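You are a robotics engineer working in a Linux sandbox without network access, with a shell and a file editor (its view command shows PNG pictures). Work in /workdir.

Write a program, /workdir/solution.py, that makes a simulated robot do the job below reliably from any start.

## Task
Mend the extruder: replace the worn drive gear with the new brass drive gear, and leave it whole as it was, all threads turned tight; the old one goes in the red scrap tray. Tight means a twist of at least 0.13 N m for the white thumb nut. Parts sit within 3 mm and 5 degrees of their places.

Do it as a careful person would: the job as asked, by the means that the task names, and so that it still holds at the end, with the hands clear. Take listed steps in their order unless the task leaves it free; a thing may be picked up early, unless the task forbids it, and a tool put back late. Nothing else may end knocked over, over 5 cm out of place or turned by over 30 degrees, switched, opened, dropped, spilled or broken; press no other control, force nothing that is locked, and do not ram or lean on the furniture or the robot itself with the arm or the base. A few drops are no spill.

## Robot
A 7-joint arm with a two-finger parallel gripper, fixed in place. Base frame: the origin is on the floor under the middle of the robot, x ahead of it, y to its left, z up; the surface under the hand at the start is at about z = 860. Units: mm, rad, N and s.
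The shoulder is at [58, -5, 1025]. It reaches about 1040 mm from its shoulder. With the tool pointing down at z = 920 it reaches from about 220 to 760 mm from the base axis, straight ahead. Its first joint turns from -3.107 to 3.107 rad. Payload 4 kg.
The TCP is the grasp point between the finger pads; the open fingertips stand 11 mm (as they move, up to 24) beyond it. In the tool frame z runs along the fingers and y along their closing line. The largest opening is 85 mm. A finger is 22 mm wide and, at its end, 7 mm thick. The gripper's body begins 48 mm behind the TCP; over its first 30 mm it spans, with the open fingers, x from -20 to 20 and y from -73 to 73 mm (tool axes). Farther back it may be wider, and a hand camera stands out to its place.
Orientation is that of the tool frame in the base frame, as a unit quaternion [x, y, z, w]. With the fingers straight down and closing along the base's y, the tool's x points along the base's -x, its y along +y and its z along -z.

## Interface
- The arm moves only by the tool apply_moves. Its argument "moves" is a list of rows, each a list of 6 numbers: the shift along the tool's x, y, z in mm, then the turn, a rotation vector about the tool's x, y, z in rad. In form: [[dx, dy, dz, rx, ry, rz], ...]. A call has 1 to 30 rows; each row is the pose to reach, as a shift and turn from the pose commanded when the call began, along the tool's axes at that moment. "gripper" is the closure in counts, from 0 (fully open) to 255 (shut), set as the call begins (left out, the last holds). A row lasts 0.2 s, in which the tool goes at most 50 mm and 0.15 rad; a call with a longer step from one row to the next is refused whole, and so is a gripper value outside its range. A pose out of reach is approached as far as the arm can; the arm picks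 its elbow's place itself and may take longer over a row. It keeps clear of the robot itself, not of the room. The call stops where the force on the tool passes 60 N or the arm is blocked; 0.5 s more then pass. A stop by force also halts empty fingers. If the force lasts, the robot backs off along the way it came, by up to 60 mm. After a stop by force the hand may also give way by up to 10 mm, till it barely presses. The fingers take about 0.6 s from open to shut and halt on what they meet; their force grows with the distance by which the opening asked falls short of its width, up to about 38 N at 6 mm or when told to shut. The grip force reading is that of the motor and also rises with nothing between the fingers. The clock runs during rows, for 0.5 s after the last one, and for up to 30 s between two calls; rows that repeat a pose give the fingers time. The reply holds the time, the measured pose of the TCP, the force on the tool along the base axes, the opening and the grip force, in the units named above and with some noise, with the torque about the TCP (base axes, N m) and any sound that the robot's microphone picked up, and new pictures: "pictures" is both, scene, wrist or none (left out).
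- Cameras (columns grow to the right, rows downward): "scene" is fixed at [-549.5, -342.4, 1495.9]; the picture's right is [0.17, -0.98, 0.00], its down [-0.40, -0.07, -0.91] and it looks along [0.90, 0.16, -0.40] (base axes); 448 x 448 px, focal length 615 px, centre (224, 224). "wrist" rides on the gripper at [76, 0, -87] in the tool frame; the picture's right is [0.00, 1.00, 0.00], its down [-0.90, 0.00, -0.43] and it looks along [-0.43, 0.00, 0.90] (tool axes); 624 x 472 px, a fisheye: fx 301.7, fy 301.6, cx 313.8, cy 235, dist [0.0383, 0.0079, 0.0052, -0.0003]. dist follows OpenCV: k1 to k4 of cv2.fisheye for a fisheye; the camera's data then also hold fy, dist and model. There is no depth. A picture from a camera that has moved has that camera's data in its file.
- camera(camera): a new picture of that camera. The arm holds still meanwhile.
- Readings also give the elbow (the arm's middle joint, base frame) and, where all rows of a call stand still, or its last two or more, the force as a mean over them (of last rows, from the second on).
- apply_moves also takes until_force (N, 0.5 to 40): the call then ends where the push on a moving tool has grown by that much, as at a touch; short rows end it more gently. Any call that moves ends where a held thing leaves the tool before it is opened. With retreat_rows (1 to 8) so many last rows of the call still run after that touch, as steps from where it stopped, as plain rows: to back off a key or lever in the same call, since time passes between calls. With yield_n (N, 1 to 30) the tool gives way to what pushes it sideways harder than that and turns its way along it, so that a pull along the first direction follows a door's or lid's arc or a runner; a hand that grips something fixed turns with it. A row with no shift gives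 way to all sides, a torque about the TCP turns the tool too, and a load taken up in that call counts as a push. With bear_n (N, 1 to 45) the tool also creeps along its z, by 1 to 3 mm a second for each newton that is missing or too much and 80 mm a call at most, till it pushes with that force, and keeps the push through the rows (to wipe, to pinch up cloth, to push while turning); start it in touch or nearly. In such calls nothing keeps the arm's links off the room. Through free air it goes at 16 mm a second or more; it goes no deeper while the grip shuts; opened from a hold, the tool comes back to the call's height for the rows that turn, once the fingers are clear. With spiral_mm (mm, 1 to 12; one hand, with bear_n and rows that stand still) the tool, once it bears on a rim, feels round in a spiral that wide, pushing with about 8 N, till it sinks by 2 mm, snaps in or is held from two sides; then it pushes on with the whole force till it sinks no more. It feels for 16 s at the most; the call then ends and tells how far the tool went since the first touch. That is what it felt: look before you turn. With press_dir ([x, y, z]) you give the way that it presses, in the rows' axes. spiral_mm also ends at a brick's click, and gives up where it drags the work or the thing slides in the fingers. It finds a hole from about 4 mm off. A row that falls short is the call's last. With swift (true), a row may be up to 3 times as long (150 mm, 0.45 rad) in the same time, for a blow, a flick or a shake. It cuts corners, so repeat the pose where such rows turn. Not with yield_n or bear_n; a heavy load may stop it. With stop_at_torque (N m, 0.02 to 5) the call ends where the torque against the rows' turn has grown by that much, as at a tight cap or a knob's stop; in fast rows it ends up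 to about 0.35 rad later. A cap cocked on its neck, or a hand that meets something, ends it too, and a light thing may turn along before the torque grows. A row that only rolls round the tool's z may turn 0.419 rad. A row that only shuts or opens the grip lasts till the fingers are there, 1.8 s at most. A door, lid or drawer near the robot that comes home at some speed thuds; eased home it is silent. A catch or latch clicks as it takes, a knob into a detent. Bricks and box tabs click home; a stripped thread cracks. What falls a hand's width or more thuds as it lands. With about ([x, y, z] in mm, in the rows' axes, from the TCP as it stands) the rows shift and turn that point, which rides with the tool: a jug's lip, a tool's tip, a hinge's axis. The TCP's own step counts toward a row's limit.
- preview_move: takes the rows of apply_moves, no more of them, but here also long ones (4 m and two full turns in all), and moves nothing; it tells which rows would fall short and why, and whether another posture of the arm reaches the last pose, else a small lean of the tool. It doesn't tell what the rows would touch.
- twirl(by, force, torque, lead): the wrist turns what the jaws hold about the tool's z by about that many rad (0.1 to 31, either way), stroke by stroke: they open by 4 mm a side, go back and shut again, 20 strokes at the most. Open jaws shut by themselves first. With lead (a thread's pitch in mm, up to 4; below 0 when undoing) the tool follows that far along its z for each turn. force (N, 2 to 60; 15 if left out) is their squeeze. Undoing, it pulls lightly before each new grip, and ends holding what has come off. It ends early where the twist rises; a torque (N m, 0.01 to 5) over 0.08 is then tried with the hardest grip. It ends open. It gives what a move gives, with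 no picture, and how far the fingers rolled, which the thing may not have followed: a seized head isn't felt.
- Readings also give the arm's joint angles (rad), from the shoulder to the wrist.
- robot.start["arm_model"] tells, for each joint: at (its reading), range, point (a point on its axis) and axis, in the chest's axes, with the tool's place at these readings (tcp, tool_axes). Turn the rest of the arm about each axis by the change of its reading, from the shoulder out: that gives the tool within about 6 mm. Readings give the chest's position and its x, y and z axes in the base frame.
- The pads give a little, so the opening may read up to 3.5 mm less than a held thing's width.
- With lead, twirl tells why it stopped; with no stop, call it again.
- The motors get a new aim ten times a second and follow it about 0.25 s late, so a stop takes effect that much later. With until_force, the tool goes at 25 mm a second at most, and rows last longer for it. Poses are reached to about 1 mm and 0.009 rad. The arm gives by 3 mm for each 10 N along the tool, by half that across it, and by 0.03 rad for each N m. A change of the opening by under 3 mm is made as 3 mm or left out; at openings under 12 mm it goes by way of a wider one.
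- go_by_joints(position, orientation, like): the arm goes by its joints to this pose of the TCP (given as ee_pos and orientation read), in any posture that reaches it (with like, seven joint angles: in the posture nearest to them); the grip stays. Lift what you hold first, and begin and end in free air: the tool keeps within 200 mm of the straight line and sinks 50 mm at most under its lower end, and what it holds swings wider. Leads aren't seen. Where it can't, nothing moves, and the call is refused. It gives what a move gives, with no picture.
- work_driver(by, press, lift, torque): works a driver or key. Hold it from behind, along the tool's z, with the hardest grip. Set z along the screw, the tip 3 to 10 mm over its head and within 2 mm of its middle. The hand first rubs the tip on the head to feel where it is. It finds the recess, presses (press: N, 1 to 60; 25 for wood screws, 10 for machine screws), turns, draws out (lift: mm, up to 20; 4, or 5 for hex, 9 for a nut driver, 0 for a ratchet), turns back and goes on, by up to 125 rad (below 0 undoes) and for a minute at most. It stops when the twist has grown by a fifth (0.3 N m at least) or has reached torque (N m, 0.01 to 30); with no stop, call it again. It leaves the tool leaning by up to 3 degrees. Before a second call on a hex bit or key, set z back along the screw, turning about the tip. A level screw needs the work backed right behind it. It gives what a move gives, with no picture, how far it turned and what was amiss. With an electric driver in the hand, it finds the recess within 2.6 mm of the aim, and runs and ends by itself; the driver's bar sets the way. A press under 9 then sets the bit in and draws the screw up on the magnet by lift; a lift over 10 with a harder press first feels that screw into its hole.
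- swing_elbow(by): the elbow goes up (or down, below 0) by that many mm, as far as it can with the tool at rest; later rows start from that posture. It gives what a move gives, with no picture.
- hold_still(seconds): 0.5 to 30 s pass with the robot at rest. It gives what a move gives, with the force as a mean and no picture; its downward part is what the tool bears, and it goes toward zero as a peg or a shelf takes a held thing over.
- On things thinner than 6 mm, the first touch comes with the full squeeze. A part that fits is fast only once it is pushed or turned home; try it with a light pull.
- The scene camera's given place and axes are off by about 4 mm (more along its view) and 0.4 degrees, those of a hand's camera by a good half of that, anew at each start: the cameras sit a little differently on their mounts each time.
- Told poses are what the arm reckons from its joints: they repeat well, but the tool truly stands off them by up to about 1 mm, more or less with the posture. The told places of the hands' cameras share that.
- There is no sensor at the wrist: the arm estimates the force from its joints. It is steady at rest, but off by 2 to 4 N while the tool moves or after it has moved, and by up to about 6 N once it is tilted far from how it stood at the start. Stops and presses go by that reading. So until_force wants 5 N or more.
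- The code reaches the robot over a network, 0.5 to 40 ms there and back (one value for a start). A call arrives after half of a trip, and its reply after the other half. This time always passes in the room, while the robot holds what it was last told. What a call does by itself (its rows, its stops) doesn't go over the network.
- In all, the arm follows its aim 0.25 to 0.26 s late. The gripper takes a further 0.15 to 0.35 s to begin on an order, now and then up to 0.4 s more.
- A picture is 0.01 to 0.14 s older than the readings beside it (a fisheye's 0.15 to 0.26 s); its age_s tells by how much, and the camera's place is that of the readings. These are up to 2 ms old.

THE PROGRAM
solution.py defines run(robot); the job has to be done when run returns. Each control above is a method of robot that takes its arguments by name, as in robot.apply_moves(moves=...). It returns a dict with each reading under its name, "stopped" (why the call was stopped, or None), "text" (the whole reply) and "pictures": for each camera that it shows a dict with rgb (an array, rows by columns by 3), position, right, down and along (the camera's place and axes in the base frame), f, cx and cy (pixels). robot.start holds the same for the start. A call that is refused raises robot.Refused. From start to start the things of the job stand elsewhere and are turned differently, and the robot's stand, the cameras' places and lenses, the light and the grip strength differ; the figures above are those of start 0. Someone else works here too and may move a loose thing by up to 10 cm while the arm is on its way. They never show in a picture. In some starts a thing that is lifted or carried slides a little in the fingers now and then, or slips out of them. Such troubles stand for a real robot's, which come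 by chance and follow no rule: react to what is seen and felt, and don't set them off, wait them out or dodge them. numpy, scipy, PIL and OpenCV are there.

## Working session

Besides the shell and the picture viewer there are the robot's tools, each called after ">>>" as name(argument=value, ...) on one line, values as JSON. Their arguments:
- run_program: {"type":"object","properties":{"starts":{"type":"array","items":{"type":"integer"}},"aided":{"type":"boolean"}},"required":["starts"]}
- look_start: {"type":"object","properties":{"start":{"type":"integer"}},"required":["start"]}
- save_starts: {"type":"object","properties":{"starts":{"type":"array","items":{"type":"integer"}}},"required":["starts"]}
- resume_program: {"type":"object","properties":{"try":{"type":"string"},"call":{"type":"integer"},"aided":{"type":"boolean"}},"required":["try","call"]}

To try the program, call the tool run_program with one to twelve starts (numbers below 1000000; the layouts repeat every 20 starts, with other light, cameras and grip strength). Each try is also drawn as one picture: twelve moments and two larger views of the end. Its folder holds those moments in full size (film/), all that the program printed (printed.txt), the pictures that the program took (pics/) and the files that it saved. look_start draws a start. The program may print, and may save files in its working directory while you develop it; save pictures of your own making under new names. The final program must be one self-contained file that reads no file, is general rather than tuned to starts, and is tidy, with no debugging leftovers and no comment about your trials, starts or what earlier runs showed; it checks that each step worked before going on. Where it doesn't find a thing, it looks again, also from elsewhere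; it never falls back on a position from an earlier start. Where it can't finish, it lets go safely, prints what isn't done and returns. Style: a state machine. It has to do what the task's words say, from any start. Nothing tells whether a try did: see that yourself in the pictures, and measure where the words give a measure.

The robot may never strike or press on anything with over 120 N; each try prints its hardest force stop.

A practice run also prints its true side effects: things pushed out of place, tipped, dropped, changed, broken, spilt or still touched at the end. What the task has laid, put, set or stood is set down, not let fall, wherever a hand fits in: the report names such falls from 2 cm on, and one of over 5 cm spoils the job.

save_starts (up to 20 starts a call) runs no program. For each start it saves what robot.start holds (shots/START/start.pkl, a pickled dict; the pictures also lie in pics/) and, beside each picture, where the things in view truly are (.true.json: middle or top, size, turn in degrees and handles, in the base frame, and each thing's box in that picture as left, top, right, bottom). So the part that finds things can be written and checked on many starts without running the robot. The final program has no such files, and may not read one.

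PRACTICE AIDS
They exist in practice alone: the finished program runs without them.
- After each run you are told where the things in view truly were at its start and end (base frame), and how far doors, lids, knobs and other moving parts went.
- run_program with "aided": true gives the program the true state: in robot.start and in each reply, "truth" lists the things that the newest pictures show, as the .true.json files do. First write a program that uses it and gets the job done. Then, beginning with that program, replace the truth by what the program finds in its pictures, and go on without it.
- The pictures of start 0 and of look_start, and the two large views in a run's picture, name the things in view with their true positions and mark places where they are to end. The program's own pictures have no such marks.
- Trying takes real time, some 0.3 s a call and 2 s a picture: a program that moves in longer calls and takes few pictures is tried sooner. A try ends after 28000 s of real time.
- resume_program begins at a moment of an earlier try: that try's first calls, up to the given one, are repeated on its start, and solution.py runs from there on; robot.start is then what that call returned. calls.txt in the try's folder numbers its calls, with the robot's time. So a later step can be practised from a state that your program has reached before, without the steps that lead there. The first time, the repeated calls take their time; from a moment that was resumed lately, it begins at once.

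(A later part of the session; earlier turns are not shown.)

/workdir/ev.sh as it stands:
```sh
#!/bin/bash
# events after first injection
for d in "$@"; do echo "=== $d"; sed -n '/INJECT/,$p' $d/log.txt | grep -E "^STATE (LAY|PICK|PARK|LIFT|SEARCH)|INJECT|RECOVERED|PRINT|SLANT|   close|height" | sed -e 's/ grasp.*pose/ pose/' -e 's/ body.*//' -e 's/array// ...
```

```bash
cd /workdir && N=32 ./ev.sh runs/034_start0 runs/034_start1 runs/034_start2 runs/034_start3 runs/034_start4 runs/034_start5
```

```text
=== runs/034_start0
INJECT [ 90.46 -12.21 75.6 ] -7.616764714665205
PRINT LIFT_OFF, cover: it slipped out of the fingers
STATE SEARCH cover t 549.4 call 102 pose None
 SLANT [ 553.2 -206.7 903. 67.4] -> (([ 551.55, -206.5 , 879.44]), ([64.39, -9.67, -2.02]))
STATE SEARCH first thumb nut t 567.4 call 117 pose None
STATE SEARCH second thumb nut t 574.7 call 120 pose None
STATE SEARCH brass gear t 578.5 call 123 pose None
STATE LAY_FLAT cover t 583.8 call 126 pose [ 551.6 -206.5 891.6 64.4]
STATE SEARCH cover t 614.3 call 140 pose None
 SLANT [ 507.9 -307. 903. 46.6] -> (([ 511.01, -304.29, 870.65]), ([44.95, -0.62, -0.48]))
STATE PICK_UP cover t 644.7 call 157 pose [ 510.2 -304.7 877. 224.9]
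 close cover [ 510.2 -304.2 877. 225. ] lean 0.0
RECOVERED
INJECT [ 98.41 -10.9 76.7 ] -8.082168043893414
PRINT PICK_UP, cover: it slipped out of the fingers
STATE SEARCH cover t 671.7 call 177 pose None
 SLANT [ 554. -211.2 903. 51.8] -> (([ 552.68, -211.34, 878.99]), ([49.66, -9.33, -0.62]))
STATE SEARCH first thumb nut t 689.8 call 192 pose None
STATE SEARCH second thumb nut t 697.2 call 195 pose None
STATE SEARCH brass gear t 701.0 call 198 pose None
STATE LAY_FLAT cover t 705.4 call 201 pose [ 552.7 -211.3 890.6 49.7]
STATE SEARCH cover t 737.5 call 217 pose None
 SLANT [ 499.2 -308. 903. 46.6] -> (([ 502.09, -305.52, 871.09]), ([44.4 , -0.88, -0.59]))
STATE PICK_UP cover t 766.7 call 234 pose [ 501.3 -305.9 877. 224.4]
 close cover [ 501.5 -305.4 877. 224.4] lean 0.0
RECOVERED
INJECT [45.42 -4.99 75.2 ] 1.0950017625330355
PRINT PICK_UP, cover: it slipped out of the fingers
STATE SEARCH cover t 791.7 call 252 pose None
 SLANT [ 592.8 -224.6 903. 10.4] -> (([ 591.99, -234.22, 870.68]), ([ 8.58, -1.44, -4.04]))
STATE SEARCH first thumb nut t 809.5 call 267 pose None
STATE SEARCH second thumb nut t 820.3 call 270 pose None
=== runs/034_start1
INJECT [-21.71 -22.89 76.1 ] 7.715284830052109
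PRINT LIFT_OFF, cover: it slipped out of the fingers
STATE SEARCH cover t 564.1 call 107 pose None
 SLANT [ 473. -228.8 903. 51.8] -> (([ 477.65, -220.84, 908.75]), ([ 58.06, 47.39, -43.99]))
STATE SEARCH first thumb nut t 582.0 call 122 pose None
STATE SEARCH second thumb nut t 589.6 call 125 pose None
STATE SEARCH brass gear t 593.4 call 128 pose None
STATE LAY_FLAT cover t 596.9 call 131 pose [ 477.7 -220.8 950.2 58.1]
STATE SEARCH cover t 633.7 call 148 pose None
PRINT SEARCH, cover: the arm can't rise here
STATE SEARCH cover t 637.4 call 152 pose None
 SLANT [ 574. -230.4 903. 36.3] -> (([ 571.82, -233.83, 884.39]), ([45. , -1.19, 90.99]))
STATE SEARCH first thumb nut t 655.6 call 167 pose None
STATE SEARCH second thumb nut t 658.1 call 170 pose None
STATE SEARCH brass gear t 662.1 call 173 pose None
STATE LAY_FLAT cover t 665.3 call 176 pose [ 571.8 -233.8 902.2 45. ]
STATE SEARCH cover t 698.8 call 189 pose None
 SLANT [ 510.4 -135.2 903. 36.3] -> (([ 509.84, -134.17, 886.16]), ([45.16, 0. , 90.82]))
STATE LAY_FLAT cover t 719.1 call 205 pose [ 509.8 -134.2 903.2 45.2]
STATE SEARCH cover t 755.3 call 220 pose None
 SLANT [607. -87.6 903. 36.3] -> (([606.17, -87.05, 886.8 ]), ([ 45.17, -0.09, -89.1 ]))
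STATE LAY_FLAT cover t 810.5 call 254 pose [606.2 -87.1 903.9 45.2]
=== runs/034_start2
INJECT [-89.71 29.76 76.2 ] 9.759039911172271
PRINT LIFT_OFF, cover: it slipped out of the fingers
STATE SEARCH cover t 547.2 call 103 pose None
 SLANT [ 646.8 -234.2 903. 67.4] -> (([ 643.09, -239.06, 879.35]), ([66.26, -0.91, 30.97]))
STATE SEARCH first thumb nut t 565.6 call 118 pose None
STATE SEARCH second thumb nut t 572.8 call 121 pose None
STATE SEARCH brass gear t 576.9 call 124 pose None
STATE LAY_FLAT cover t 580.2 call 127 pose [ 643.1 -239.1 892.1 66.3]
STATE SEARCH cover t 613.0 call 142 pose None
 SLANT [ 614.4 -118.3 903. 41.4] -> (([ 618.08, -113.55, 872.21]), ([43.49, -0.33, -4.11]))
STATE PICK_UP cover t 642.6 call 159 pose [ 617.8 -113.6 877. 223.5]
 close cover [ 617.7 -114.2 877. 223.5] lean 0.0
RECOVERED
INJECT [-8.92 5.57 76.4 ] 1.455177106691731
PRINT PICK_UP, cover: it slipped out of the fingers
STATE SEARCH cover t 667.7 call 177 pose None
 height cover 99
 SLANT [ 632.6 -285.7 903. 62.2] -> (([ 636.2 , -297.87, 872.11]), ([64.4 , -0.8 , 1.77]))
STATE SEARCH first thumb nut t 690.7 call 199 pose None
STATE SEARCH second thumb nut t 698.9 call 202 pose None
STATE SEARCH brass gear t 722.8 call 205 pose None
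STATE PICK_UP first thumb nut t 725.7 call 208 pose [ 631.4 -184.7 892.2 97.3]
 close first thumb nut [ 631.5 -184.4 892.2 95.9] lean 90.0
PRINT PICK_UP, first thumb nut: the fingers met something on the way down
STATE SEARCH cover t 755.0 call 217 pose None
 SLANT [ 631.3 -299.2 903. 62.2] -> (([ 636.16, -297.71, 872.15]), ([64.39, -0.73, 2.09]))
STATE SEARCH first thumb nut t 779.4 call 233 pose None
STATE SEARCH second thumb nut t 782.9 call 236 pose None
STATE SEARCH brass gear t 800.0 call 239 pose None
STATE PICK_UP first thumb nut t 802.8 call 242 pose [ 631. -184. 892.2 98.3]
 close first thumb nut [ 631.7 -184.4 892.2 96.8] lean 90.0
STATE SEARCH first thumb nut t 850.0 call 261 pose None
=== runs/034_start3
INJECT [-22.44 -1.85 75.4 ] -0.6872736317331584
PRINT LIFT_OFF, cover: it slipped out of the fingers
STATE SEARCH cover t 550.7 call 104 pose None
 SLANT [ 544.2 -173.8 903. 145.1] -> (([ 543.34, -172.94, 882.01]), ([145.03, 0.71, -40.69]))
STATE SEARCH first thumb nut t 568.8 call 119 pose None
STATE SEARCH second thumb nut t 576.0 call 122 pose None
STATE SEARCH brass gear t 592.7 call 125 pose None
STATE LAY_FLAT cover t 597.2 call 128 pose [ 543.3 -172.9 896.6 145. ]
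STATE SEARCH cover t 632.8 call 143 pose None
 SLANT [ 396.7 -251.6 903. 31.1] -> (([ 397.2 , -251.17, 887.14]), ([ 43.52, 1.02, -88.82]))
STATE LAY_FLAT cover t 657.9 call 160 pose [ 397.2 -251.2 904.9 43.5]
STATE SEARCH cover t 698.5 call 175 pose None
 SLANT [ 447.3 -345.6 903. 31.1] -> (([ 445.7 , -345.86, 887.3 ]), ([ 43.31, -1.66, -89.41]))
STATE LAY_FLAT cover t 722.1 call 191 pose [ 445.7 -345.9 905.4 43.3]
STATE SEARCH cover t 761.6 call 206 pose None
 SLANT [ 602.5 -118.6 903. 134.7] -> (([ 604.49, -114.39, 885.64]), ([132.87, 0.86, -89.57]))
STATE LAY_FLAT cover t 783.6 call 222 pose [ 604.5 -114.4 903.2 132.9]
PRINT LAY_FLAT, cover: there is no free place on the mat
=== runs/034_start4
INJECT [77.63 5.58 76.5 ] -0.8326614001278365
PRINT LIFT_OFF, cover: it slipped out of the fingers
STATE SEARCH cover t 543.6 call 105 pose None
 SLANT [ 635.4 -335.4 903. 145.1] -> (([ 634.5 , -340.32, 880.4 ]), ([140.92, -17.03, -5.97]))
STATE SEARCH first thumb nut t 561.3 call 120 pose None
STATE SEARCH second thumb nut t 568.8 call 123 pose None
STATE SEARCH brass gear t 571.8 call 126 pose None
STATE LAY_FLAT cover t 575.3 call 129 pose [ 634.5 -340.3 898.9 140.9]
STATE SEARCH cover t 614.2 call 144 pose None
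 SLANT [ 525.7 -372. 903. 41.4] -> (([ 527.35, -369.92, 872.82]), ([43.04, -0.6 , -1.44]))
STATE PICK_UP cover t 642.9 call 161 pose [ 526.9 -370. 877. 223.1]
 close cover [ 526.9 -369.8 877. 223.1] lean 0.0
RECOVERED
INJECT [52.2 9. 75.6] 0.0009723284801316849
PRINT PICK_UP, cover: it slipped out of the fingers
STATE SEARCH cover t 668.3 call 179 pose None
 SLANT [ 626.4 -342.7 903. 150.2] -> (([ 625.46, -349.29, 883.12]), ([143.41, -11.76, 19.09]))
STATE SEARCH first thumb nut t 686.0 call 194 pose None
STATE SEARCH second thumb nut t 693.6 call 197 pose None
STATE SEARCH brass gear t 781.2 call 212 pose None
STATE LAY_FLAT cover t 856.4 call 242 pose [ 625.5 -349.3 900.5 143.4]
PRINT LAY_FLAT, cover: the fingers didn't close on it
PRINT RECOVER, cover: the arm can't rise here
STATE SEARCH cover t 880.3 call 255 pose None
 SLANT [ 624.5 -353.6 903. 134.7] -> (([ 627.94, -352.23, 882.1 ]), ([139.82, -16.31, 14.29]))
STATE SEARCH first thumb nut t 906.2 call 272 pose None
STATE SEARCH second thumb nut t 908.9 call 275 pose None
STATE SEARCH brass gear t 928.3 call 281 pose None
STATE LAY_FLAT cover t 943.2 call 284 pose [ 627.9 -352.2 901.7 139.8]
STATE SEARCH cover t 985.3 call 299 pose None
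 SLANT [ 532.1 -371.8 903. 41.4] -> (([ 530.29, -370.98, 873.02]), ([42.78, -0.28, 1.18]))
STATE PICK_UP second thumb nut t 1004.2 call 315 pose [ 603.6 -355.8 892.2 233.7]
=== runs/034_start5
INJECT [12.78 24.28 76.4 ] 6.855384000048597
PRINT LIFT_OFF, cover: it slipped out of the fingers
STATE SEARCH cover t 553.0 call 107 pose None
 SLANT [ 617. -194. 903. 46.6] -> (([ 628.2 , -182.84, 909.8 ]), ([ 51.43, -50.4 , 29.59]))
STATE SEARCH first thumb nut t 571.3 call 122 pose None
STATE SEARCH second thumb nut t 578.5 call 125 pose None
STATE SEARCH brass gear t 604.0 call 131 pose None
STATE LAY_FLAT cover t 619.8 call 134 pose [ 628.2 -182.8 951.3 51.4]
STATE SEARCH cover t 653.9 call 148 pose None
 SLANT [ 609.1 -275.1 903. 25.9] -> (([ 609.66, -273.74, 886.8 ]), ([36.54, -0.29, 91.94]))
STATE LAY_FLAT cover t 682.9 call 165 pose [ 609.7 -273.7 904.1 36.5]
STATE SEARCH cover t 721.9 call 180 pose None
 SLANT [ 528. -178. 903. 31.1] -> (([ 524.36, -181.3 , 886.61]), ([44.31, -0.61, 91.41]))
STATE LAY_FLAT cover t 745.6 call 196 pose [ 524.4 -181.3 904.1 44.3]
PRINT LAY_FLAT, cover: there is no free place on the mat
STATE PARK cover t 768.2 call 204 pose None
PRINT PARK, cover: there is no free place on the mat
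STATE PARK cover t 768.2 call 204 pose None
PRINT PARK, cover: there is no free place on the mat
STATE PARK cover t 768.2 call 204 pose None
PRINT PARK, cover: there is no free place on the mat
STATE PARK cover t 768.2 call 204 pose None
PRINT PARK, cover: there is no free place on the mat
STATE PARK cover t 768.2 call 204 pose None
PRINT PARK, cover: there is no free place on the mat
STATE PARK cover t 768.2 call 204 pose None
PRINT PARK, cover: there is no free place on the mat
STATE PARK cover t 768.2 call 204 pose None
PRINT PARK, cover: there is no free place on the mat
STATE PARK cover t 768.2 call 204 pose None
PRINT PARK, cover: there is no free place on the mat
STATE PARK cover t 768.2 call 204 pose None
```

```bash
cd /workdir && N=32 ./ev.sh runs/034_start6 runs/034_start8 runs/034_start11 runs/034_start12 runs/034_start13 runs/034_start14
```

```text
=== runs/034_start6
INJECT [94.14 4.72 76.2 ] -140.19108005737286
PRINT LIFT_OFF, cover: it slipped out of the fingers
STATE SEARCH cover t 550.9 call 102 pose None
 SLANT [ 492.9 -215.3 903. 98.4] -> (([ 489.95, -220.1 , 879.9 ]), ([98.62, -5.25, -7.86]))
STATE SEARCH first thumb nut t 571.9 call 117 pose None
STATE SEARCH second thumb nut t 579.4 call 120 pose None
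STATE SEARCH brass gear t 582.5 call 123 pose None
STATE LAY_FLAT cover t 586.7 call 126 pose [ 490. -220.1 889.9 98.6]
STATE SEARCH cover t 622.0 call 137 pose None
 SLANT [ 454.7 -122.9 903. 46.6] -> (([ 455.81, -121.27, 872.92]), ([45.07, 0.21, -1.07]))
STATE PICK_UP cover t 651.3 call 154 pose [ 455.8 -121.8 877. 225.3]
 close cover [ 455.3 -122. 877. 225.2] lean 0.0
RECOVERED
INJECT [28.53 3.71 75.6 ] -48.47122297464504
PRINT PICK_UP, cover: it slipped out of the fingers
STATE SEARCH cover t 677.5 call 173 pose None
 SLANT [ 612.2 -186.2 903. 171. ] -> (([ 602.77, -183.86, 903.97]), ([165.31, -51.32, 26.28]))
STATE SEARCH first thumb nut t 696.6 call 188 pose None
STATE SEARCH second thumb nut t 704.0 call 191 pose None
STATE SEARCH brass gear t 707.1 call 194 pose None
STATE LAY_FLAT cover t 711.0 call 197 pose [ 602.8 -183.9 945.5 165.3]
PRINT LAY_FLAT, cover: it slipped out of the fingers
STATE SEARCH cover t 750.2 call 210 pose None
 SLANT [ 440.1 -225.1 903. 72.5] -> (([ 438.89, -219.62, 873.24]), ([73.01, -0.12, 1.76]))
STATE SEARCH first thumb nut t 773.4 call 226 pose None
STATE SEARCH second thumb nut t 777.3 call 229 pose None
STATE SEARCH brass gear t 780.2 call 232 pose None
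STATE PICK_UP cover t 784.2 call 235 pose [ 439.1 -219.9 877. 72.7]
 close cover [ 439. -219.2 877. 72.8] lean 0.0
PRINT PICK_UP, cover: the fingers met something on the way down
STATE SEARCH cover t 795.3 call 245 pose None
 SLANT [ 439.3 -215.3 903. 72.5] -> (([ 438.98, -219.64, 873.1 ]), ([72.75, 0.4 , 5.92]))
=== runs/034_start8
INJECT [-29.99 -28.71 76.1 ] 1.9078608597711744
PRINT LIFT_OFF, cover: it slipped out of the fingers
STATE SEARCH cover t 551.2 call 102 pose None
 SLANT [577.8 -87.3 903. 51.8] -> (([577.12, -86.62, 927.8 ]), ([47.94, -0.59, 0.67]))
 SLANT [588.7 -76.4 903. 51.8] -> (([577.19, -86.74, 927.52]), ([48.15, -0.6 , -0.84]))
 SLANT [575.4 -79. 903. 51.8] -> (([577.27, -86.63, 927.45]), ([48.06, -0.73, 2.18]))
 SLANT [584.2 -87.6 903. 51.8] -> (([576.98, -86.57, 927.51]), ([48. , -0.79, 0.13]))
 SLANT [562. -93. 903. 51.8] -> (([577.21, -86.53, 927.89]), ([47.91, 0.17, 3.03]))
 SLANT [ 570.5 -101.4 903. 46.6] -> (([577.07, -86.73, 927.78]), ([48. , -0.29, 3.12]))
PRINT SEARCH, cover: it isn't to be seen
=== runs/034_start11
INJECT [62.7 69.56 77. ] 6.957711252906927
PRINT LIFT_OFF, cover: it slipped out of the fingers
STATE SEARCH cover t 560.3 call 107 pose None
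 SLANT [ 544.2 -245.9 903. 46.6] -> (([ 541.62, -248.04, 872.91]), ([45.91, -2.43, -3.5 ]))
STATE SEARCH first thumb nut t 578.5 call 122 pose None
STATE SEARCH second thumb nut t 586.6 call 125 pose None
STATE SEARCH brass gear t 590.3 call 128 pose None
STATE PICK_UP cover t 594.8 call 131 pose [ 541.5 -248.5 877. -134.8]
 close cover [ 541.4 -248.9 877. -134.8] lean 0.0
PRINT PICK_UP, cover: the fingers met something on the way down
STATE SEARCH cover t 612.4 call 144 pose None
 SLANT [ 539.1 -251.2 903. 46.6] -> (([ 541.79, -248.04, 872.38]), ([45.73, -1.37, -2.03]))
STATE SEARCH first thumb nut t 639.8 call 160 pose None
STATE SEARCH second thumb nut t 642.4 call 163 pose None
STATE SEARCH brass gear t 646.8 call 166 pose None
STATE LAY_FLAT cover t 651.8 call 169 pose [ 541.8 -248. 877.9 45.7]
STATE SEARCH cover t 686.9 call 186 pose None
 SLANT [ 459.2 -314. 903. 46.6] -> (([ 456.51, -313.42, 872.46]), ([47.06, -0.28, -1.05]))
STATE PICK_UP cover t 706.4 call 202 pose [ 456.5 -313.2 877. 227.2]
 close cover [ 456. -313.4 877. 227.2] lean 0.0
RECOVERED
INJECT [ 3.89 9.69 75. ] 0.721349230160989
PRINT PICK_UP, cover: it slipped out of the fingers
STATE SEARCH cover t 733.9 call 221 pose None
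 height cover 99
 SLANT [ 599.6 -244.1 903. 57. ] -> (([ 607.09, -257.01, 872.7 ]), ([61.48, -5.49, 21.25]))
STATE SEARCH first thumb nut t 756.4 call 243 pose None
STATE SEARCH second thumb nut t 763.9 call 246 pose None
STATE SEARCH brass gear t 767.6 call 249 pose None
STATE LAY_FLAT cover t 773.4 call 253 pose [ 607.1 -257. 886.3 61.5]
PRINT LAY_FLAT, cover: the fingers didn't close on it
STATE SEARCH cover t 791.9 call 262 pose None
=== runs/034_start12
INJECT [-4.32 -2.23 75.9 ] -0.5956018068921161
PRINT LIFT_OFF, cover: it slipped out of the fingers
STATE SEARCH cover t 563.0 call 105 pose None
 height cover 99
PRINT SEARCH, cover: it isn't to be seen
=== runs/034_start13
INJECT [ 58.11 -44.64 75.9 ] 2.883994412842807
PRINT LIFT_OFF, cover: it slipped out of the fingers
STATE SEARCH cover t 543.1 call 106 pose None
 SLANT [ 574.9 -194.7 903. 46.6] -> (([ 571.78, -195.99, 883.78]), ([ 46.89, 5.6 , -25.44]))
STATE SEARCH first thumb nut t 561.1 call 121 pose None
STATE SEARCH second thumb nut t 584.7 call 127 pose None
STATE SEARCH brass gear t 603.3 call 130 pose None
STATE LAY_FLAT cover t 606.7 call 133 pose [ 571.8 -196. 898.4 46.9]
STATE SEARCH cover t 638.4 call 149 pose None
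 SLANT [ 523.8 -302.7 903. 41.4] -> (([ 525.14, -300.33, 873. ]), ([42.78, -0.69, 0.37]))
STATE PICK_UP first thumb nut t 667.3 call 166 pose [692.3 -21.9 892.2 319.9]
 close first thumb nut [686.2 -23.5 892.2 673.2] lean 90.0
PRINT PICK_UP, first thumb nut: the fingers didn't close on it
STATE SEARCH cover t 711.3 call 182 pose None
 SLANT [ 528.9 -299.4 903. 41.4] -> (([ 525.12, -300.22, 872.55]), ([42.74, -0.66, -2.43]))
STATE SEARCH first thumb nut t 730.9 call 197 pose None
STATE SEARCH second thumb nut t 735.3 call 200 pose None
STATE SEARCH brass gear t 752.2 call 203 pose None
STATE PICK_UP first thumb nut t 755.4 call 206 pose [704.2 -7. 892.2 316.9]
 close first thumb nut None lean 0.0
STATE SEARCH first thumb nut t 780.4 call 215 pose None
STATE PICK_UP cover t 795.0 call 218 pose [ 524.5 -300.1 877. 222.7]
 close cover [ 524.7 -300.3 877. 222.8] lean 0.0
RECOVERED
INJECT [ 9.57 -0.07 75.3 ] -2.053004964610425
PRINT PICK_UP, cover: it slipped out of the fingers
STATE SEARCH cover t 816.2 call 236 pose None
 height cover 99
 SLANT [ 602.2 -230.6 903. 41.4] -> (([ 652.76, -197.95, 965.38]), ([40.86, 1.1 , -0.6 ]))
 SLANT [ 684. -179.7 903. 41.4] -> (([ 652.69, -198.45, 966.09]), ([40.71, -1.57, -1.85]))
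 SLANT [ 664.9 -190. 903. 41.4] -> (([ 652.74, -198.42, 965.6 ]), ([40.75, -1.39, -1.81]))
 SLANT [ 640.5 -230.8 903. 41.4] -> (([ 652.65, -198.02, 965.81]), ([40.9 , -0.06, -4.31]))
=== runs/034_start14
INJECT [-24.44 -0.23 75. ] -0.5609230548003227
PRINT LIFT_OFF, cover: it slipped out of the fingers
STATE SEARCH cover t 544.0 call 106 pose None
 SLANT [ 588.2 -266. 903. 77.7] -> (([ 590.1 , -261.05, 911.09]), ([107.65, 52.04, -27.37]))
STATE SEARCH first thumb nut t 562.1 call 121 pose None
STATE SEARCH second thumb nut t 569.6 call 124 pose None
STATE SEARCH brass gear t 573.6 call 127 pose None
STATE LAY_FLAT cover t 577.6 call 131 pose [ 590.1 -261. 953. 107.7]
STATE SEARCH cover t 619.0 call 148 pose None
PRINT SEARCH, cover: the arm can't rise here
STATE SEARCH cover t 622.9 call 152 pose None
 SLANT [ 653.2 -163.2 903. 51.8] -> (([ 649.07, -166.11, 871.36]), ([49.34, -1.15, -4.18]))
STATE SEARCH first thumb nut t 643.6 call 167 pose None
STATE SEARCH second thumb nut t 650.1 call 170 pose None
STATE SEARCH brass gear t 654.1 call 173 pose None
STATE PICK_UP cover t 657.1 call 176 pose [ 648.6 -165.8 877. 229.3]
 close cover [ 648.8 -166.4 877. 229.6] lean 0.0
RECOVERED
INJECT [-78.25 -24.27 76.2 ] -9.530583259597798
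PRINT PICK_UP, cover: it slipped out of the fingers
STATE SEARCH cover t 683.2 call 194 pose None
 SLANT [ 588.9 -218.3 903. 20.7] -> (([ 584.1 , -219.77, 871.62]), ([22.8 , -1.4 , 1.03]))
STATE SEARCH first thumb nut t 701.4 call 209 pose None
STATE SEARCH second thumb nut t 712.4 call 212 pose None
STATE SEARCH brass gear t 716.2 call 215 pose None
STATE PICK_UP cover t 719.3 call 218 pose [ 583. -219.8 877. -157.2]
 close cover [ 583. -220.1 877. -157.4] lean 0.0
PRINT PICK_UP, cover: the fingers met something on the way down
STATE SEARCH cover t 738.4 call 231 pose None
 SLANT [ 579.3 -223.3 903. 20.7] -> (([ 584.11, -219.72, 871.13]), ([22.74, -0.93, 0.2 ]))
STATE SEARCH first thumb nut t 765.7 call 247 pose None
STATE SEARCH second thumb nut t 768.6 call 250 pose None
```

```bash
cd /workdir && sed -n '/^STATE LAY_FLAT/,/call 152/p' runs/034_start1/log.txt | cut -c1-230 | head -40; echo; sed -n '/^STATE LAY_FLAT/,/call 152/p' runs/034_start14/log.txt | cut -c1-230 | head -40
```

```text
STATE LAY_FLAT cover t 596.9 call 131 grasp [  0.1   0.  -15.7  -0. ] pose [ 477.7 -220.8  950.2   58.1] body [ 464.9 -273.2  923.   215.4]
#132 mv {gripper:132,n:6,end:[178.8,1.43,-31.29,-0.0,0.01,-0.23]} | t 599.4 p [486.5, -207.0, 1032.6] ypr [-122.1    0.4   -0.2] F [-0.2, -0.1, 0.5] Tz -0.12 w 41.6 0.1 q37 -0.93 1.093 
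#133 mv {n:2,end:[-0.52,-0.0,54.43,-0.0,-0.01,-0.0]} | t 600.4 p [486.3, -207.5, 979.0] ypr [-122.    -0.1   -0.1] F [-1.1, -0.2, 1.2] Tz -0.03 w 41.6 0.0 q37 -0.916 1.042 
#134 mv {n:1,end:[0.21,-0.17,0.5,-0.0,0.0,-0.0]} | t 601.1 p [486.1, -207.8, 978.4] ypr [-122.    -0.1    0.1] F [-1.2, -0.3, 1.1] Tz 0.07 w 41.6 0.0 q37 -0.916 1.04 
#135 mv {n:1,end:[0.43,-0.16,0.14,0.0,0.0,-0.0]} | t 601.9 p [486.4, -206.6, 978.1] ypr [-121.4   -0.1    0.1] F [-1.0, -0.4, 0.9] Tz 0.01 w 41.6 0.0 q37 -0.918 1.047 
#136 mv {n:1,end:[-0.28,0.06,-0.04,0.0,0.0,0.01]} | t 602.6 p [486.4, -206.6, 978.0] ypr [-122.    -0.1    0.1] F [-1.0, -0.8, 0.8] Tz 0.01 w 41.6 0.1 q37 -0.916 1.038 
#137 mv {until_force:6.0,n:30,end:[0.07,-0.13,76.87,0.0,0.0,0.0]} | t 609.1 p [486.6, -207.2, 903.3] ypr [-122.    -0.2    0.3] F [-1.3, -0.3, 4.1] Tz -0.19 w 41.6 0.6 q37 -0.846 0.976 
#138 mv {gripper:255,n:1,end:[0.0,0.0,0.0,0.0,0.0,0.0]} | t 610.8 p [486.9, -205.5, 905.2] ypr [-122.2   -0.1    0.6] F [-1.23, 1.19, 7.05] Tz -0.36 w 8.1 37.5 q37 -0.848 0.972 
#139 mv {until_force:8.0,n:30,end:[-0.07,0.59,-55.0,0.0,0.0,0.0]} | t 617.3 p [486.2, -207.2, 956.6] ypr [-122.1    0.1    0.2] F [-0.8, -0.3, 1.5] Tz -0.26 w 8.1 37.7 q37 -0.901 1.025 
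#140 mv {n:3,end:[0.14,0.21,-56.27,0.0,0.0,0.0]} | t 619.3 p [486.2, -207.2, 1012.6] ypr [-122.1    0.1    0.2] F [0.3, -0.4, 0.3] Tz -0.18 w 8.1 37.7 q37 -0.923 1.075 
#141 mv {n:3,end:[47.38,79.64,0.14,0.0,-0.0,0.19]} | t 620.4 p [579.6, -208.7, 1012.5] ypr [-133.    -0.2   -0.2] F [-0.7, 0.5, 0.9] Tz 0.04 w 8.1 37.8 q37 -0.81 0.876 
#142 mv {n:2,end:[0.19,0.23,67.63,-0.0,0.0,-0.0]} | t 621.3 p [579.5, -209.4, 946.0] ypr [-132.9   -0.     0.4] F [0.1, -0.3, 1.2] Tz 0.09 w 8.1 37.9 q37 -0.782 0.834 
#143 mv {n:1,end:[9.8,11.07,1.2,0.01,0.0,0.03]} | t 622.1 p [594.0, -209.5, 944.2] ypr [-134.6    0.1   -0.5] F [-0.7, -0.3, 0.6] Tz -0.13 w 8.1 37.7 q37 -0.764 0.822 
#144 mv {until_force:6.0,n:29,end:[-0.06,0.42,51.2,0.0,0.0,0.0]} | t 628.3 p [594.0, -210.8, 899.7] ypr [-134.6    0.1   -0.3] F [-1.4, 0.0, 2.6] Tz -0.07 w 8.1 37.5 q37 -0.754 0.791 stopped in row 28: the force on the tool change
#145 mv {until_force:6.0,n:4,end:[-0.02,0.04,6.7,0.0,0.0,0.0]} | t 629.6 p [594.3, -210.4, 899.7] ypr [-134.6    0.1   -0.3] F [-0.9, 0.4, 2.3] Tz -0.02 w 8.1 38.2 q37 -0.754 0.791 stopped in row 4: the force on the tool changed b
#146 mv {gripper:238,n:1,end:[0.0,0.0,0.0,0.0,0.0,0.0]} | t 630.8 p [594.3, -210.4, 899.8] ypr [-134.6    0.2   -0.3] F [-0.49, 0.26, 1.88] Tz -0.02 w 8.1 9.8 q37 -0.754 0.791 
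#147 mv {until_force:15.0,n:4,end:[-0.03,0.03,6.8,0.0,0.0,0.0]} | t 632.1 p [594.5, -210.7, 899.3] ypr [-134.6    0.3   -0.1] F [-2.9, 0.7, 11.9] Tz 0.0 w 8.1 9.4 q37 -0.754 0.792 
#148 mv {gripper:114,n:1,end:[0.0,0.0,0.0,0.0,0.0,0.0]} | t 633.7 p [595.1, -210.8, 899.6] ypr [-134.6    0.3   -0.2] F [-0.6, 0.23, 1.47] Tz -0.03 w 46.7 0.0 q37 -0.752 0.794 
STATE SEARCH cover t 633.7 call 148 grasp [  17.9    0.4   45.  -179.7] pose None body [ 464.9 -273.2  923.   215.4]
#149 mv {n:5,end:[0.61,-0.41,-102.4,0.0,0.0,0.0]} | t 635.2 p [594.4, -209.3, 995.5] ypr [-134.6    0.4   -0.1] F [0.0, 0.2, 0.4] Tz -0.08 w 46.7 0.0 q37 -0.768 0.859 
PRINT SEARCH, cover: the arm can't rise here
STATE RECOVER cover t 635.2 call 149 grasp [  17.9    0.4   45.  -179.7] pose None body [ 464.9 -273.2  923.   215.4]
#150 mv {gripper:114,n:1,end:[0.0,0.0,0.0,0.0,0.0,0.0]} | t 636.0 p [594.5, -209.6, 995.0] ypr [-134.6    0.3   -0.2] F [0.15, 0.24, 0.32] Tz -0.09 w 46.7 0.0 q37 -0.766 0.859 
#151 mv {n:1,end:[0.04,-0.03,-7.0,0.0,0.0,0.0]} | t 636.7 p [594.1, -209.4, 1002.6] ypr [-134.6    0.5   -0.2] F [-0.5, -0.4, -0.2] Tz -0.02 w 46.7 0.0 q37 -0.766 0.864 
#152 mv {n:1,end:[0.0,0.0,0.0,-0.0,-0.01,0.0]} | t 637.4 p [594.1, -209.3, 1002.4] ypr [-134.6   -0.     0.1] F [0.0, -0.4, 0.1] Tz -0.05 w 46.7 0.0 q37 -0.763 0.86 
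STATE CHOOSE cover t 637.4 call 152 grasp [  17.9    0.4   45.  -179.7] pose None body [ 464.9 -273.2  923.   215.4]
STATE LAY_FLAT cover t 665.3 call 176 grasp [  17.9    0.4   45.  -179.7] pose [ 571.8 -233.8  902.2   45. ] body [ 464.9 -273.2  923.   215.4]
#177 mv {gripper:195,n:25,end:[-213.13,-82.49,19.27,0.0,0.01,-3.14]} | t 671.4 p [601.2, -203.6, 1032.5] ypr [-134.8   -0.1   -0. ] F [0.1, 0.2, -0.5] Tz -0.14 w 19.7 0.1 q37 -0.696 0.894 
#178 mv {n:3,end:[0.03,0.67,102.26,-0.0,0.0,0.0]} | t 672.5 p [601.3, -204.1, 930.0] ypr [-134.8   -0.1    0.3] F [-0.5, -0.5, 1.1] Tz 0.09 w 19.7 0.1 q37 -0.693 0.82 
#179 mv {until_force:6.0,n:23,end:[0.09,-0.22,39.97,0.0,0.0,0.0]} | t 677.6 p [602.0, -204.4, 893.3] ypr [-134.8    0.     0.3] F [-0.2, -0.9, 5.1] Tz 0.09 w 19.7 0.7 q37 -0.672 0.803 
#180 mv {gripper:255,n:1,end:[0.0,0.0,0.0,0.0,0.0,0.0]} | t 678.8 p [601.9, -203.2, 893.7] ypr [-134.8    0.     0.3] F [-0.8, 0.34, 5.27] Tz -0.03 w 8.1 37.8 q37 -0.672 0.801 
#181 mv {until_force:8.0,n:30,end:[0.02,0.25,-55.0,0.0,0.0,0.0]} | t 685.3 p [601.5, -204.7, 944.9] ypr [-134.8    0.     0.3] F [0.6, -0.2, -0.6] Tz 0.02 w 8.1 37.3 q37 -0.71 0.826 
#182 mv {n:3,end:[0.02,0.26,-57.26,0.0,0.0,0.0]} | t 687.3 p [601.7, -204.2, 1002.6] ypr [-134.8    0.     0.3] F [-0.1, -0.9, -0.1] Tz -0.27 w 8.1 37.9 q37 -0.714 0.866 
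#183 mv {n:1,end:[5.11,-22.73,0.34,0.0,-0.0,-0.0]} | t 688.1 p [588.7, -184.8, 1001.5] ypr [-135.     0.1    0.1] F [-0.8, -1.0, 0.1] Tz -0.08 w 8.1 38.0 q37 -0.721 0.824 
#184 mv {n:2,end:[-0.07,-0.18,67.34,0.0,-0.0,-0.0]} | t 689.0 p [589.6, -184.4, 935.2] ypr [-134.9    0.     0. ] F [-1.3, -0.2, 1.2] Tz 0.07 w 8.1 37.9 q37 -0.717 0.778 
#185 mv {n:3,end:[21.94,-91.96,1.04,0.0,0.0,-0.0]} | t 690.1 p [539.4, -104.2, 934.6] ypr [-134.9   -0.     0.1] F [1.0, -0.4, 0.4] Tz -0.08 w 8.1 37.4 q37 -0.74 0.62 
#186 mv {until_force:6.0,n:24,end:[0.03,-0.08,41.6,0.0,0.0,0.0]} | t 695.5 p [539.5, -104.5, 893.6] ypr [-135.    0.    0.] F [0.4, 0.0, 2.8] Tz -0.02 w 8.1 38.1 q37 -0.705 0.592 
#187 mv {gripper:238,n:1,end:[0.0,0.0,0.0,0.0,0.0,0.0]} | t 696.7 p [539.5, -104.4, 893.6] ypr [-135.    -0.     0.1] F [0.18, 0.12, 3.39] Tz -0.02 w 8.1 9.1 q37 -0.705 0.592 
#188 mv {until_force:15.0,n:1,end:[0.0,-0.0,0.6,0.0,0.0,0.0]} | t 697.4 p [539.5, -104.4, 893.6] ypr [-135.    -0.     0.1] F [0.3, 0.1, 3.5] Tz -0.02 w 8.1 9.3 q37 -0.705 0.592 
#189 mv {gripper:114,n:1,end:[0.0,0.0,0.0,0.0,0.0,0.0]} | t 698.8 p [539.4, -104.1, 892.0] ypr [-135.    -0.     0.1] F [0.19, 0.03, 2.56] Tz 0.0 w 46.7 0.0 q37 -0.703 0.59 

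STATE LAY_FLAT cover t 577.6 call 131 grasp [  0.2   0.  -15.4  -0.1] pose [ 590.1 -261.   953.   107.7] body [ 595.2 -316.6  923.   234.7]
#132 mv {gripper:121,n:16,end:[214.0,-10.18,-29.85,-0.01,0.0,2.03]} | t 582.3 p [585.3, -244.2, 1032.6] ypr [107.4   0.    0. ] F [-0.3, -0.2, 0.4] Tz -0.08 w 44.5 0.2 q37 0.344 -0.703 
#133 mv {n:2,end:[-0.95,0.54,51.58,-0.0,-0.0,-0.0]} | t 583.2 p [584.5, -242.7, 980.9] ypr [107.7  -0.1  -0.1] F [0.2, -0.1, 0.4] Tz 0.15 w 44.5 0.0 q37 0.335 -0.686 
#134 mv {n:1,end:[0.43,0.14,-0.07,-0.0,0.0,0.0]} | t 584.0 p [584.8, -243.9, 980.6] ypr [107.6  -0.1  -0.1] F [-0.3, 0.4, 0.1] Tz 0.12 w 44.5 0.2 q37 0.335 -0.686 
#135 mv {n:1,end:[-0.31,0.09,-0.25,-0.0,0.0,-0.0]} | t 584.7 p [584.8, -243.8, 980.5] ypr [107.6  -0.2  -0. ] F [-0.2, 0.5, 0.1] Tz 0.12 w 44.5 0.1 q37 0.335 -0.686 
#136 mv {n:1,end:[-0.25,0.11,-0.31,-0.0,0.0,-0.0]} | t 585.4 p [584.8, -243.7, 980.6] ypr [107.6  -0.1  -0.1] F [-0.3, 0.5, 0.1] Tz 0.12 w 44.5 0.1 q37 0.335 -0.686 
#137 mv {until_force:6.0,n:30,end:[0.1,0.13,80.73,0.0,0.0,0.0]} | t 592.0 p [584.0, -243.6, 900.4] ypr [107.6  -0.1  -0.1] F [-1.5, 0.1, 0.5] Tz 0.12 w 44.5 0.0 q37 0.319 -0.663 
#138 mv {gripper:255,n:1,end:[0.0,0.0,0.0,0.0,0.0,0.0]} | t 593.8 p [584.0, -242.7, 900.9] ypr [107.8   0.1   0.3] F [0.28, 0.37, 0.66] Tz 0.13 w 33.9 30.9 q37 0.321 -0.665 
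#139 mv {until_force:8.0,n:30,end:[0.11,0.33,-55.0,0.0,0.0,0.0]} | t 600.3 p [583.4, -243.5, 956.2] ypr [107.8   0.2   0.4] F [0.7, -0.3, -1.5] Tz -0.1 w 33.9 30.8 q37 0.333 -0.681 
#140 mv {n:3,end:[0.16,0.39,-50.55,0.0,0.0,0.0]} | t 602.2 p [583.8, -244.3, 1006.3] ypr [107.8   0.2   0.4] F [-0.8, -0.7, 0.0] Tz 0.0 w 33.9 30.6 q37 0.339 -0.695 
#141 mv {n:14,end:[-24.12,-44.28,-0.86,0.01,0.0,-1.71]} | t 605.5 p [618.2, -208.1, 1007.0] ypr [-154.5    0.1    0.1] F [-0.5, -0.3, -0.8] Tz -0.05 w 33.9 31.0 q37 -0.038 0.789 
#142 mv {n:2,end:[-0.1,-0.16,68.25,0.0,-0.0,-0.0]} | t 606.5 p [618.8, -207.2, 938.6] ypr [-154.6    0.1    0.1] F [-0.1, -0.4, 1.1] Tz -0.01 w 33.9 30.7 q37 -0.017 0.792 
#143 mv {n:3,end:[8.11,-2.69,-0.14,0.0,-0.0,-0.31]} | t 607.6 p [624.2, -201.2, 938.3] ypr [-136.8    0.3   -0.1] F [0.7, -0.3, 0.0] Tz 0.07 w 33.9 31.3 q37 -0.094 1.061 
#144 mv {until_force:6.0,n:26,end:[-0.24,0.1,45.3,0.0,0.0,0.0]} | t 613.2 p [624.5, -201.2, 901.0] ypr [-136.4    0.3   -0.2] F [-0.7, 0.5, 1.4] Tz 0.06 w 33.9 31.0 q37 -0.096 1.065 stopped in row 25: the force on the tool changed
#145 mv {until_force:6.0,n:5,end:[-0.05,0.03,8.0,0.0,0.0,0.0]} | t 614.6 p [624.7, -201.3, 901.0] ypr [-136.4    0.3   -0.2] F [-0.3, 0.0, 1.3] Tz 0.01 w 33.9 30.3 q37 -0.096 1.065 stopped in row 4: the force on the tool changed b
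#146 mv {gripper:160,n:1,end:[0.0,0.0,0.0,0.0,0.0,0.0]} | t 615.9 p [624.6, -201.3, 901.0] ypr [-136.4    0.3   -0.2] F [-0.07, -0.08, 0.61] Tz 0.02 w 33.9 8.3 q37 -0.096 1.065 
#147 mv {until_force:15.0,n:5,end:[-0.05,0.03,8.0,0.0,0.0,0.0]} | t 617.4 p [625.4, -201.3, 897.6] ypr [-136.3    0.4    0.2] F [0.0, 0.4, 6.8] Tz 0.01 w 33.6 6.8 q37 -0.096 1.063 
#148 mv {gripper:114,n:1,end:[0.0,0.0,0.0,0.0,0.0,0.0]} | t 619.0 p [625.3, -201.3, 897.8] ypr [-136.3    0.4    0.2] F [0.14, -0.06, 0.6] Tz 0.02 w 47.2 0.0 q37 -0.096 1.063 
STATE SEARCH cover t 619.0 call 148 grasp [-19.3  -0.2  52.1  -0.2] pose None body [ 595.2 -316.6  923.   234.7]
#149 mv {n:5,end:[0.77,0.31,-104.2,0.0,0.0,0.0]} | t 620.6 p [625.2, -201.3, 996.8] ypr [-136.3    0.    -0.1] F [-0.2, 0.9, 0.6] Tz 0.04 w 47.2 0.0 q37 -0.096 1.07 
PRINT SEARCH, cover: the arm can't rise here
STATE RECOVER cover t 620.6 call 149 grasp [-19.3  -0.2  52.1  -0.2] pose None body [ 595.2 -316.6  923.   234.7]
#150 mv {gripper:114,n:1,end:[0.0,0.0,0.0,0.0,0.0,0.0]} | t 621.4 p [625.2, -201.5, 996.9] ypr [-136.3    0.    -0.1] F [-0.29, 0.94, 0.61] Tz 0.04 w 47.2 0.0 q37 -0.096 1.07 
#151 mv {n:1,end:[0.0,-0.01,-5.1,0.0,0.0,0.0]} | t 622.1 p [625.5, -201.4, 1001.6] ypr [-136.3    0.     0. ] F [-0.9, 0.6, -0.7] Tz -0.1 w 47.2 0.1 q37 -0.096 1.07 
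#152 mv {n:1,end:[0.0,0.0,0.0,0.0,0.0,0.0]} | t 622.9 p [625.6, -201.4, 1001.7] ypr [-136.3    0.    -0.1] F [-0.73, 0.25, -0.36] Tz -0.1 w 47.2 0.1 q37 -0.096 1.07 
STATE CHOOSE cover t 622.9 call 152 grasp [-19.3  -0.2  52.1  -0.2] pose None body [ 595.2 -316.6  923.   234.7]
STATE LAY_FLAT cover t 776.2 call 256 grasp [ -0.1  -0.2 -16.    0. ] pose [ 584.1 -219.7  875.9   22.7] body [ 595.2 -316.6  923.   234.7]
#257 mv {gripper:120,n:22,end:[-208.0,16.76,18.97,0.01,-0.0,-2.78]} | t 782.5 p [612.3, -209.5, 1034.0] ypr [-157.7    0.     0. ] F [0.3, -1.1, 0.8] Tz 0.07 w 44.8 0.0 q37 -0.047 0.738 
#258 mv {n:4,end:[0.04,-1.46,123.6,0.0,0.0,-0.01]} | t 784.0 p [612.6, -208.4, 909.5] ypr [-157.     0.    -0.1] F [0.3, -0.4, 0.7] Tz -0.02 w 44.8 0.0 q37 -0.052 0.737 
#259 mv {n:1,end:[-0.39,-0.34,-0.54,-0.0,-0.0,0.0]} | t 784.7 p [611.3, -208.5, 910.5] ypr [-157.    0.    0.] F [-0.1, 0.2, 0.7] Tz 0.01 w 44.8 0.0 q37 -0.052 0.738 
#260 mv {n:1,end:[0.35,-0.09,0.06,-0.0,-0.0,0.0]} | t 785.4 p [612.5, -207.0, 910.6] ypr [-157.     0.    -0.1] F [-0.3, 0.4, 0.2] Tz 0.16 w 44.8 0.0 q37 -0.052 0.737 
#261 mv {n:1,end:[-0.66,0.46,0.12,-0.0,-0.0,0.0]} | t 786.2 p [611.2, -208.5, 910.2] ypr [-157.     0.    -0.1] F [0.4, 0.1, 0.2] Tz 0.1 w 44.8 0.1 q37 -0.052 0.738 
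#262 mv {until_force:6.0,n:13,end:[-0.01,0.05,23.24,0.0,0.0,0.0]} | t 789.7 p [611.6, -208.4, 890.6] ypr [-157.     0.    -0.1] F [-1.3, -0.3, 1.5] Tz 0.04 w 44.8 0.0 q37 -0.051 0.737 stopped in row 13: the force on the tool chang
#263 mv {n:1,end:[0.0,-0.0,-2.0,0.0,0.0,0.0]} | t 790.4 p [611.6, -208.7, 892.9] ypr [-157.    0.    0.] F [-1.3, -0.6, -1.1] Tz -0.07 w 44.8 0.1 q37 -0.052 0.737 
#264 mv {gripper:255,n:1,end:[0.0,0.0,0.0,0.0,0.0,0.0]} | t 792.0 p [611.6, -208.6, 892.9] ypr [-157.    0.    0.] F [-1.27, -0.48, -0.91] Tz -0.08 w 33.9 30.0 q37 -0.051 0.737 
#265 mv {until_force:8.0,n:30,end:[0.0,0.0,-55.0,0.0,0.0,0.0]} | t 799.3 p [611.6, -208.1, 946.6] ypr [-157.    0.    0.] F [0.9, 0.4, -0.2] Tz 0.03 w 33.9 30.6 q37 -0.052 0.738 
#266 mv {n:3,end:[0.0,0.0,-54.96,0.0,0.0,0.0]} | t 801.3 p [611.1, -208.3, 1001.6] ypr [-157.     0.    -0.1] F [-0.2, -0.4, 0.6] Tz -0.02 w 33.9 30.5 q37 -0.052 0.742 
#267 mv {n:1,end:[8.17,-1.42,0.04,-0.0,-0.0,-0.02]} | t 802.0 p [618.0, -203.9, 1002.0] ypr [-156.1   -0.1   -0. ] F [-1.2, -0.5, 0.0] Tz 0.08 w 33.9 30.2 q37 -0.056 0.749 
#268 mv {n:2,end:[0.13,0.03,68.44,-0.0,0.0,-0.0]} | t 802.9 p [618.8, -204.0, 933.6] ypr [-156.1    0.1    0. ] F [-0.1, 0.3, 0.2] Tz 0.11 w 33.9 30.6 q37 -0.056 0.744 
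#269 mv {n:4,end:[106.55,-18.73,0.24,0.0,-0.0,-0.34]} | t 804.3 p [708.5, -142.6, 933.3] ypr [-136.8   -0.1   -0. ] F [-0.7, -1.4, -0.6] Tz -0.01 w 33.9 30.1 q37 -0.112 0.937 
```

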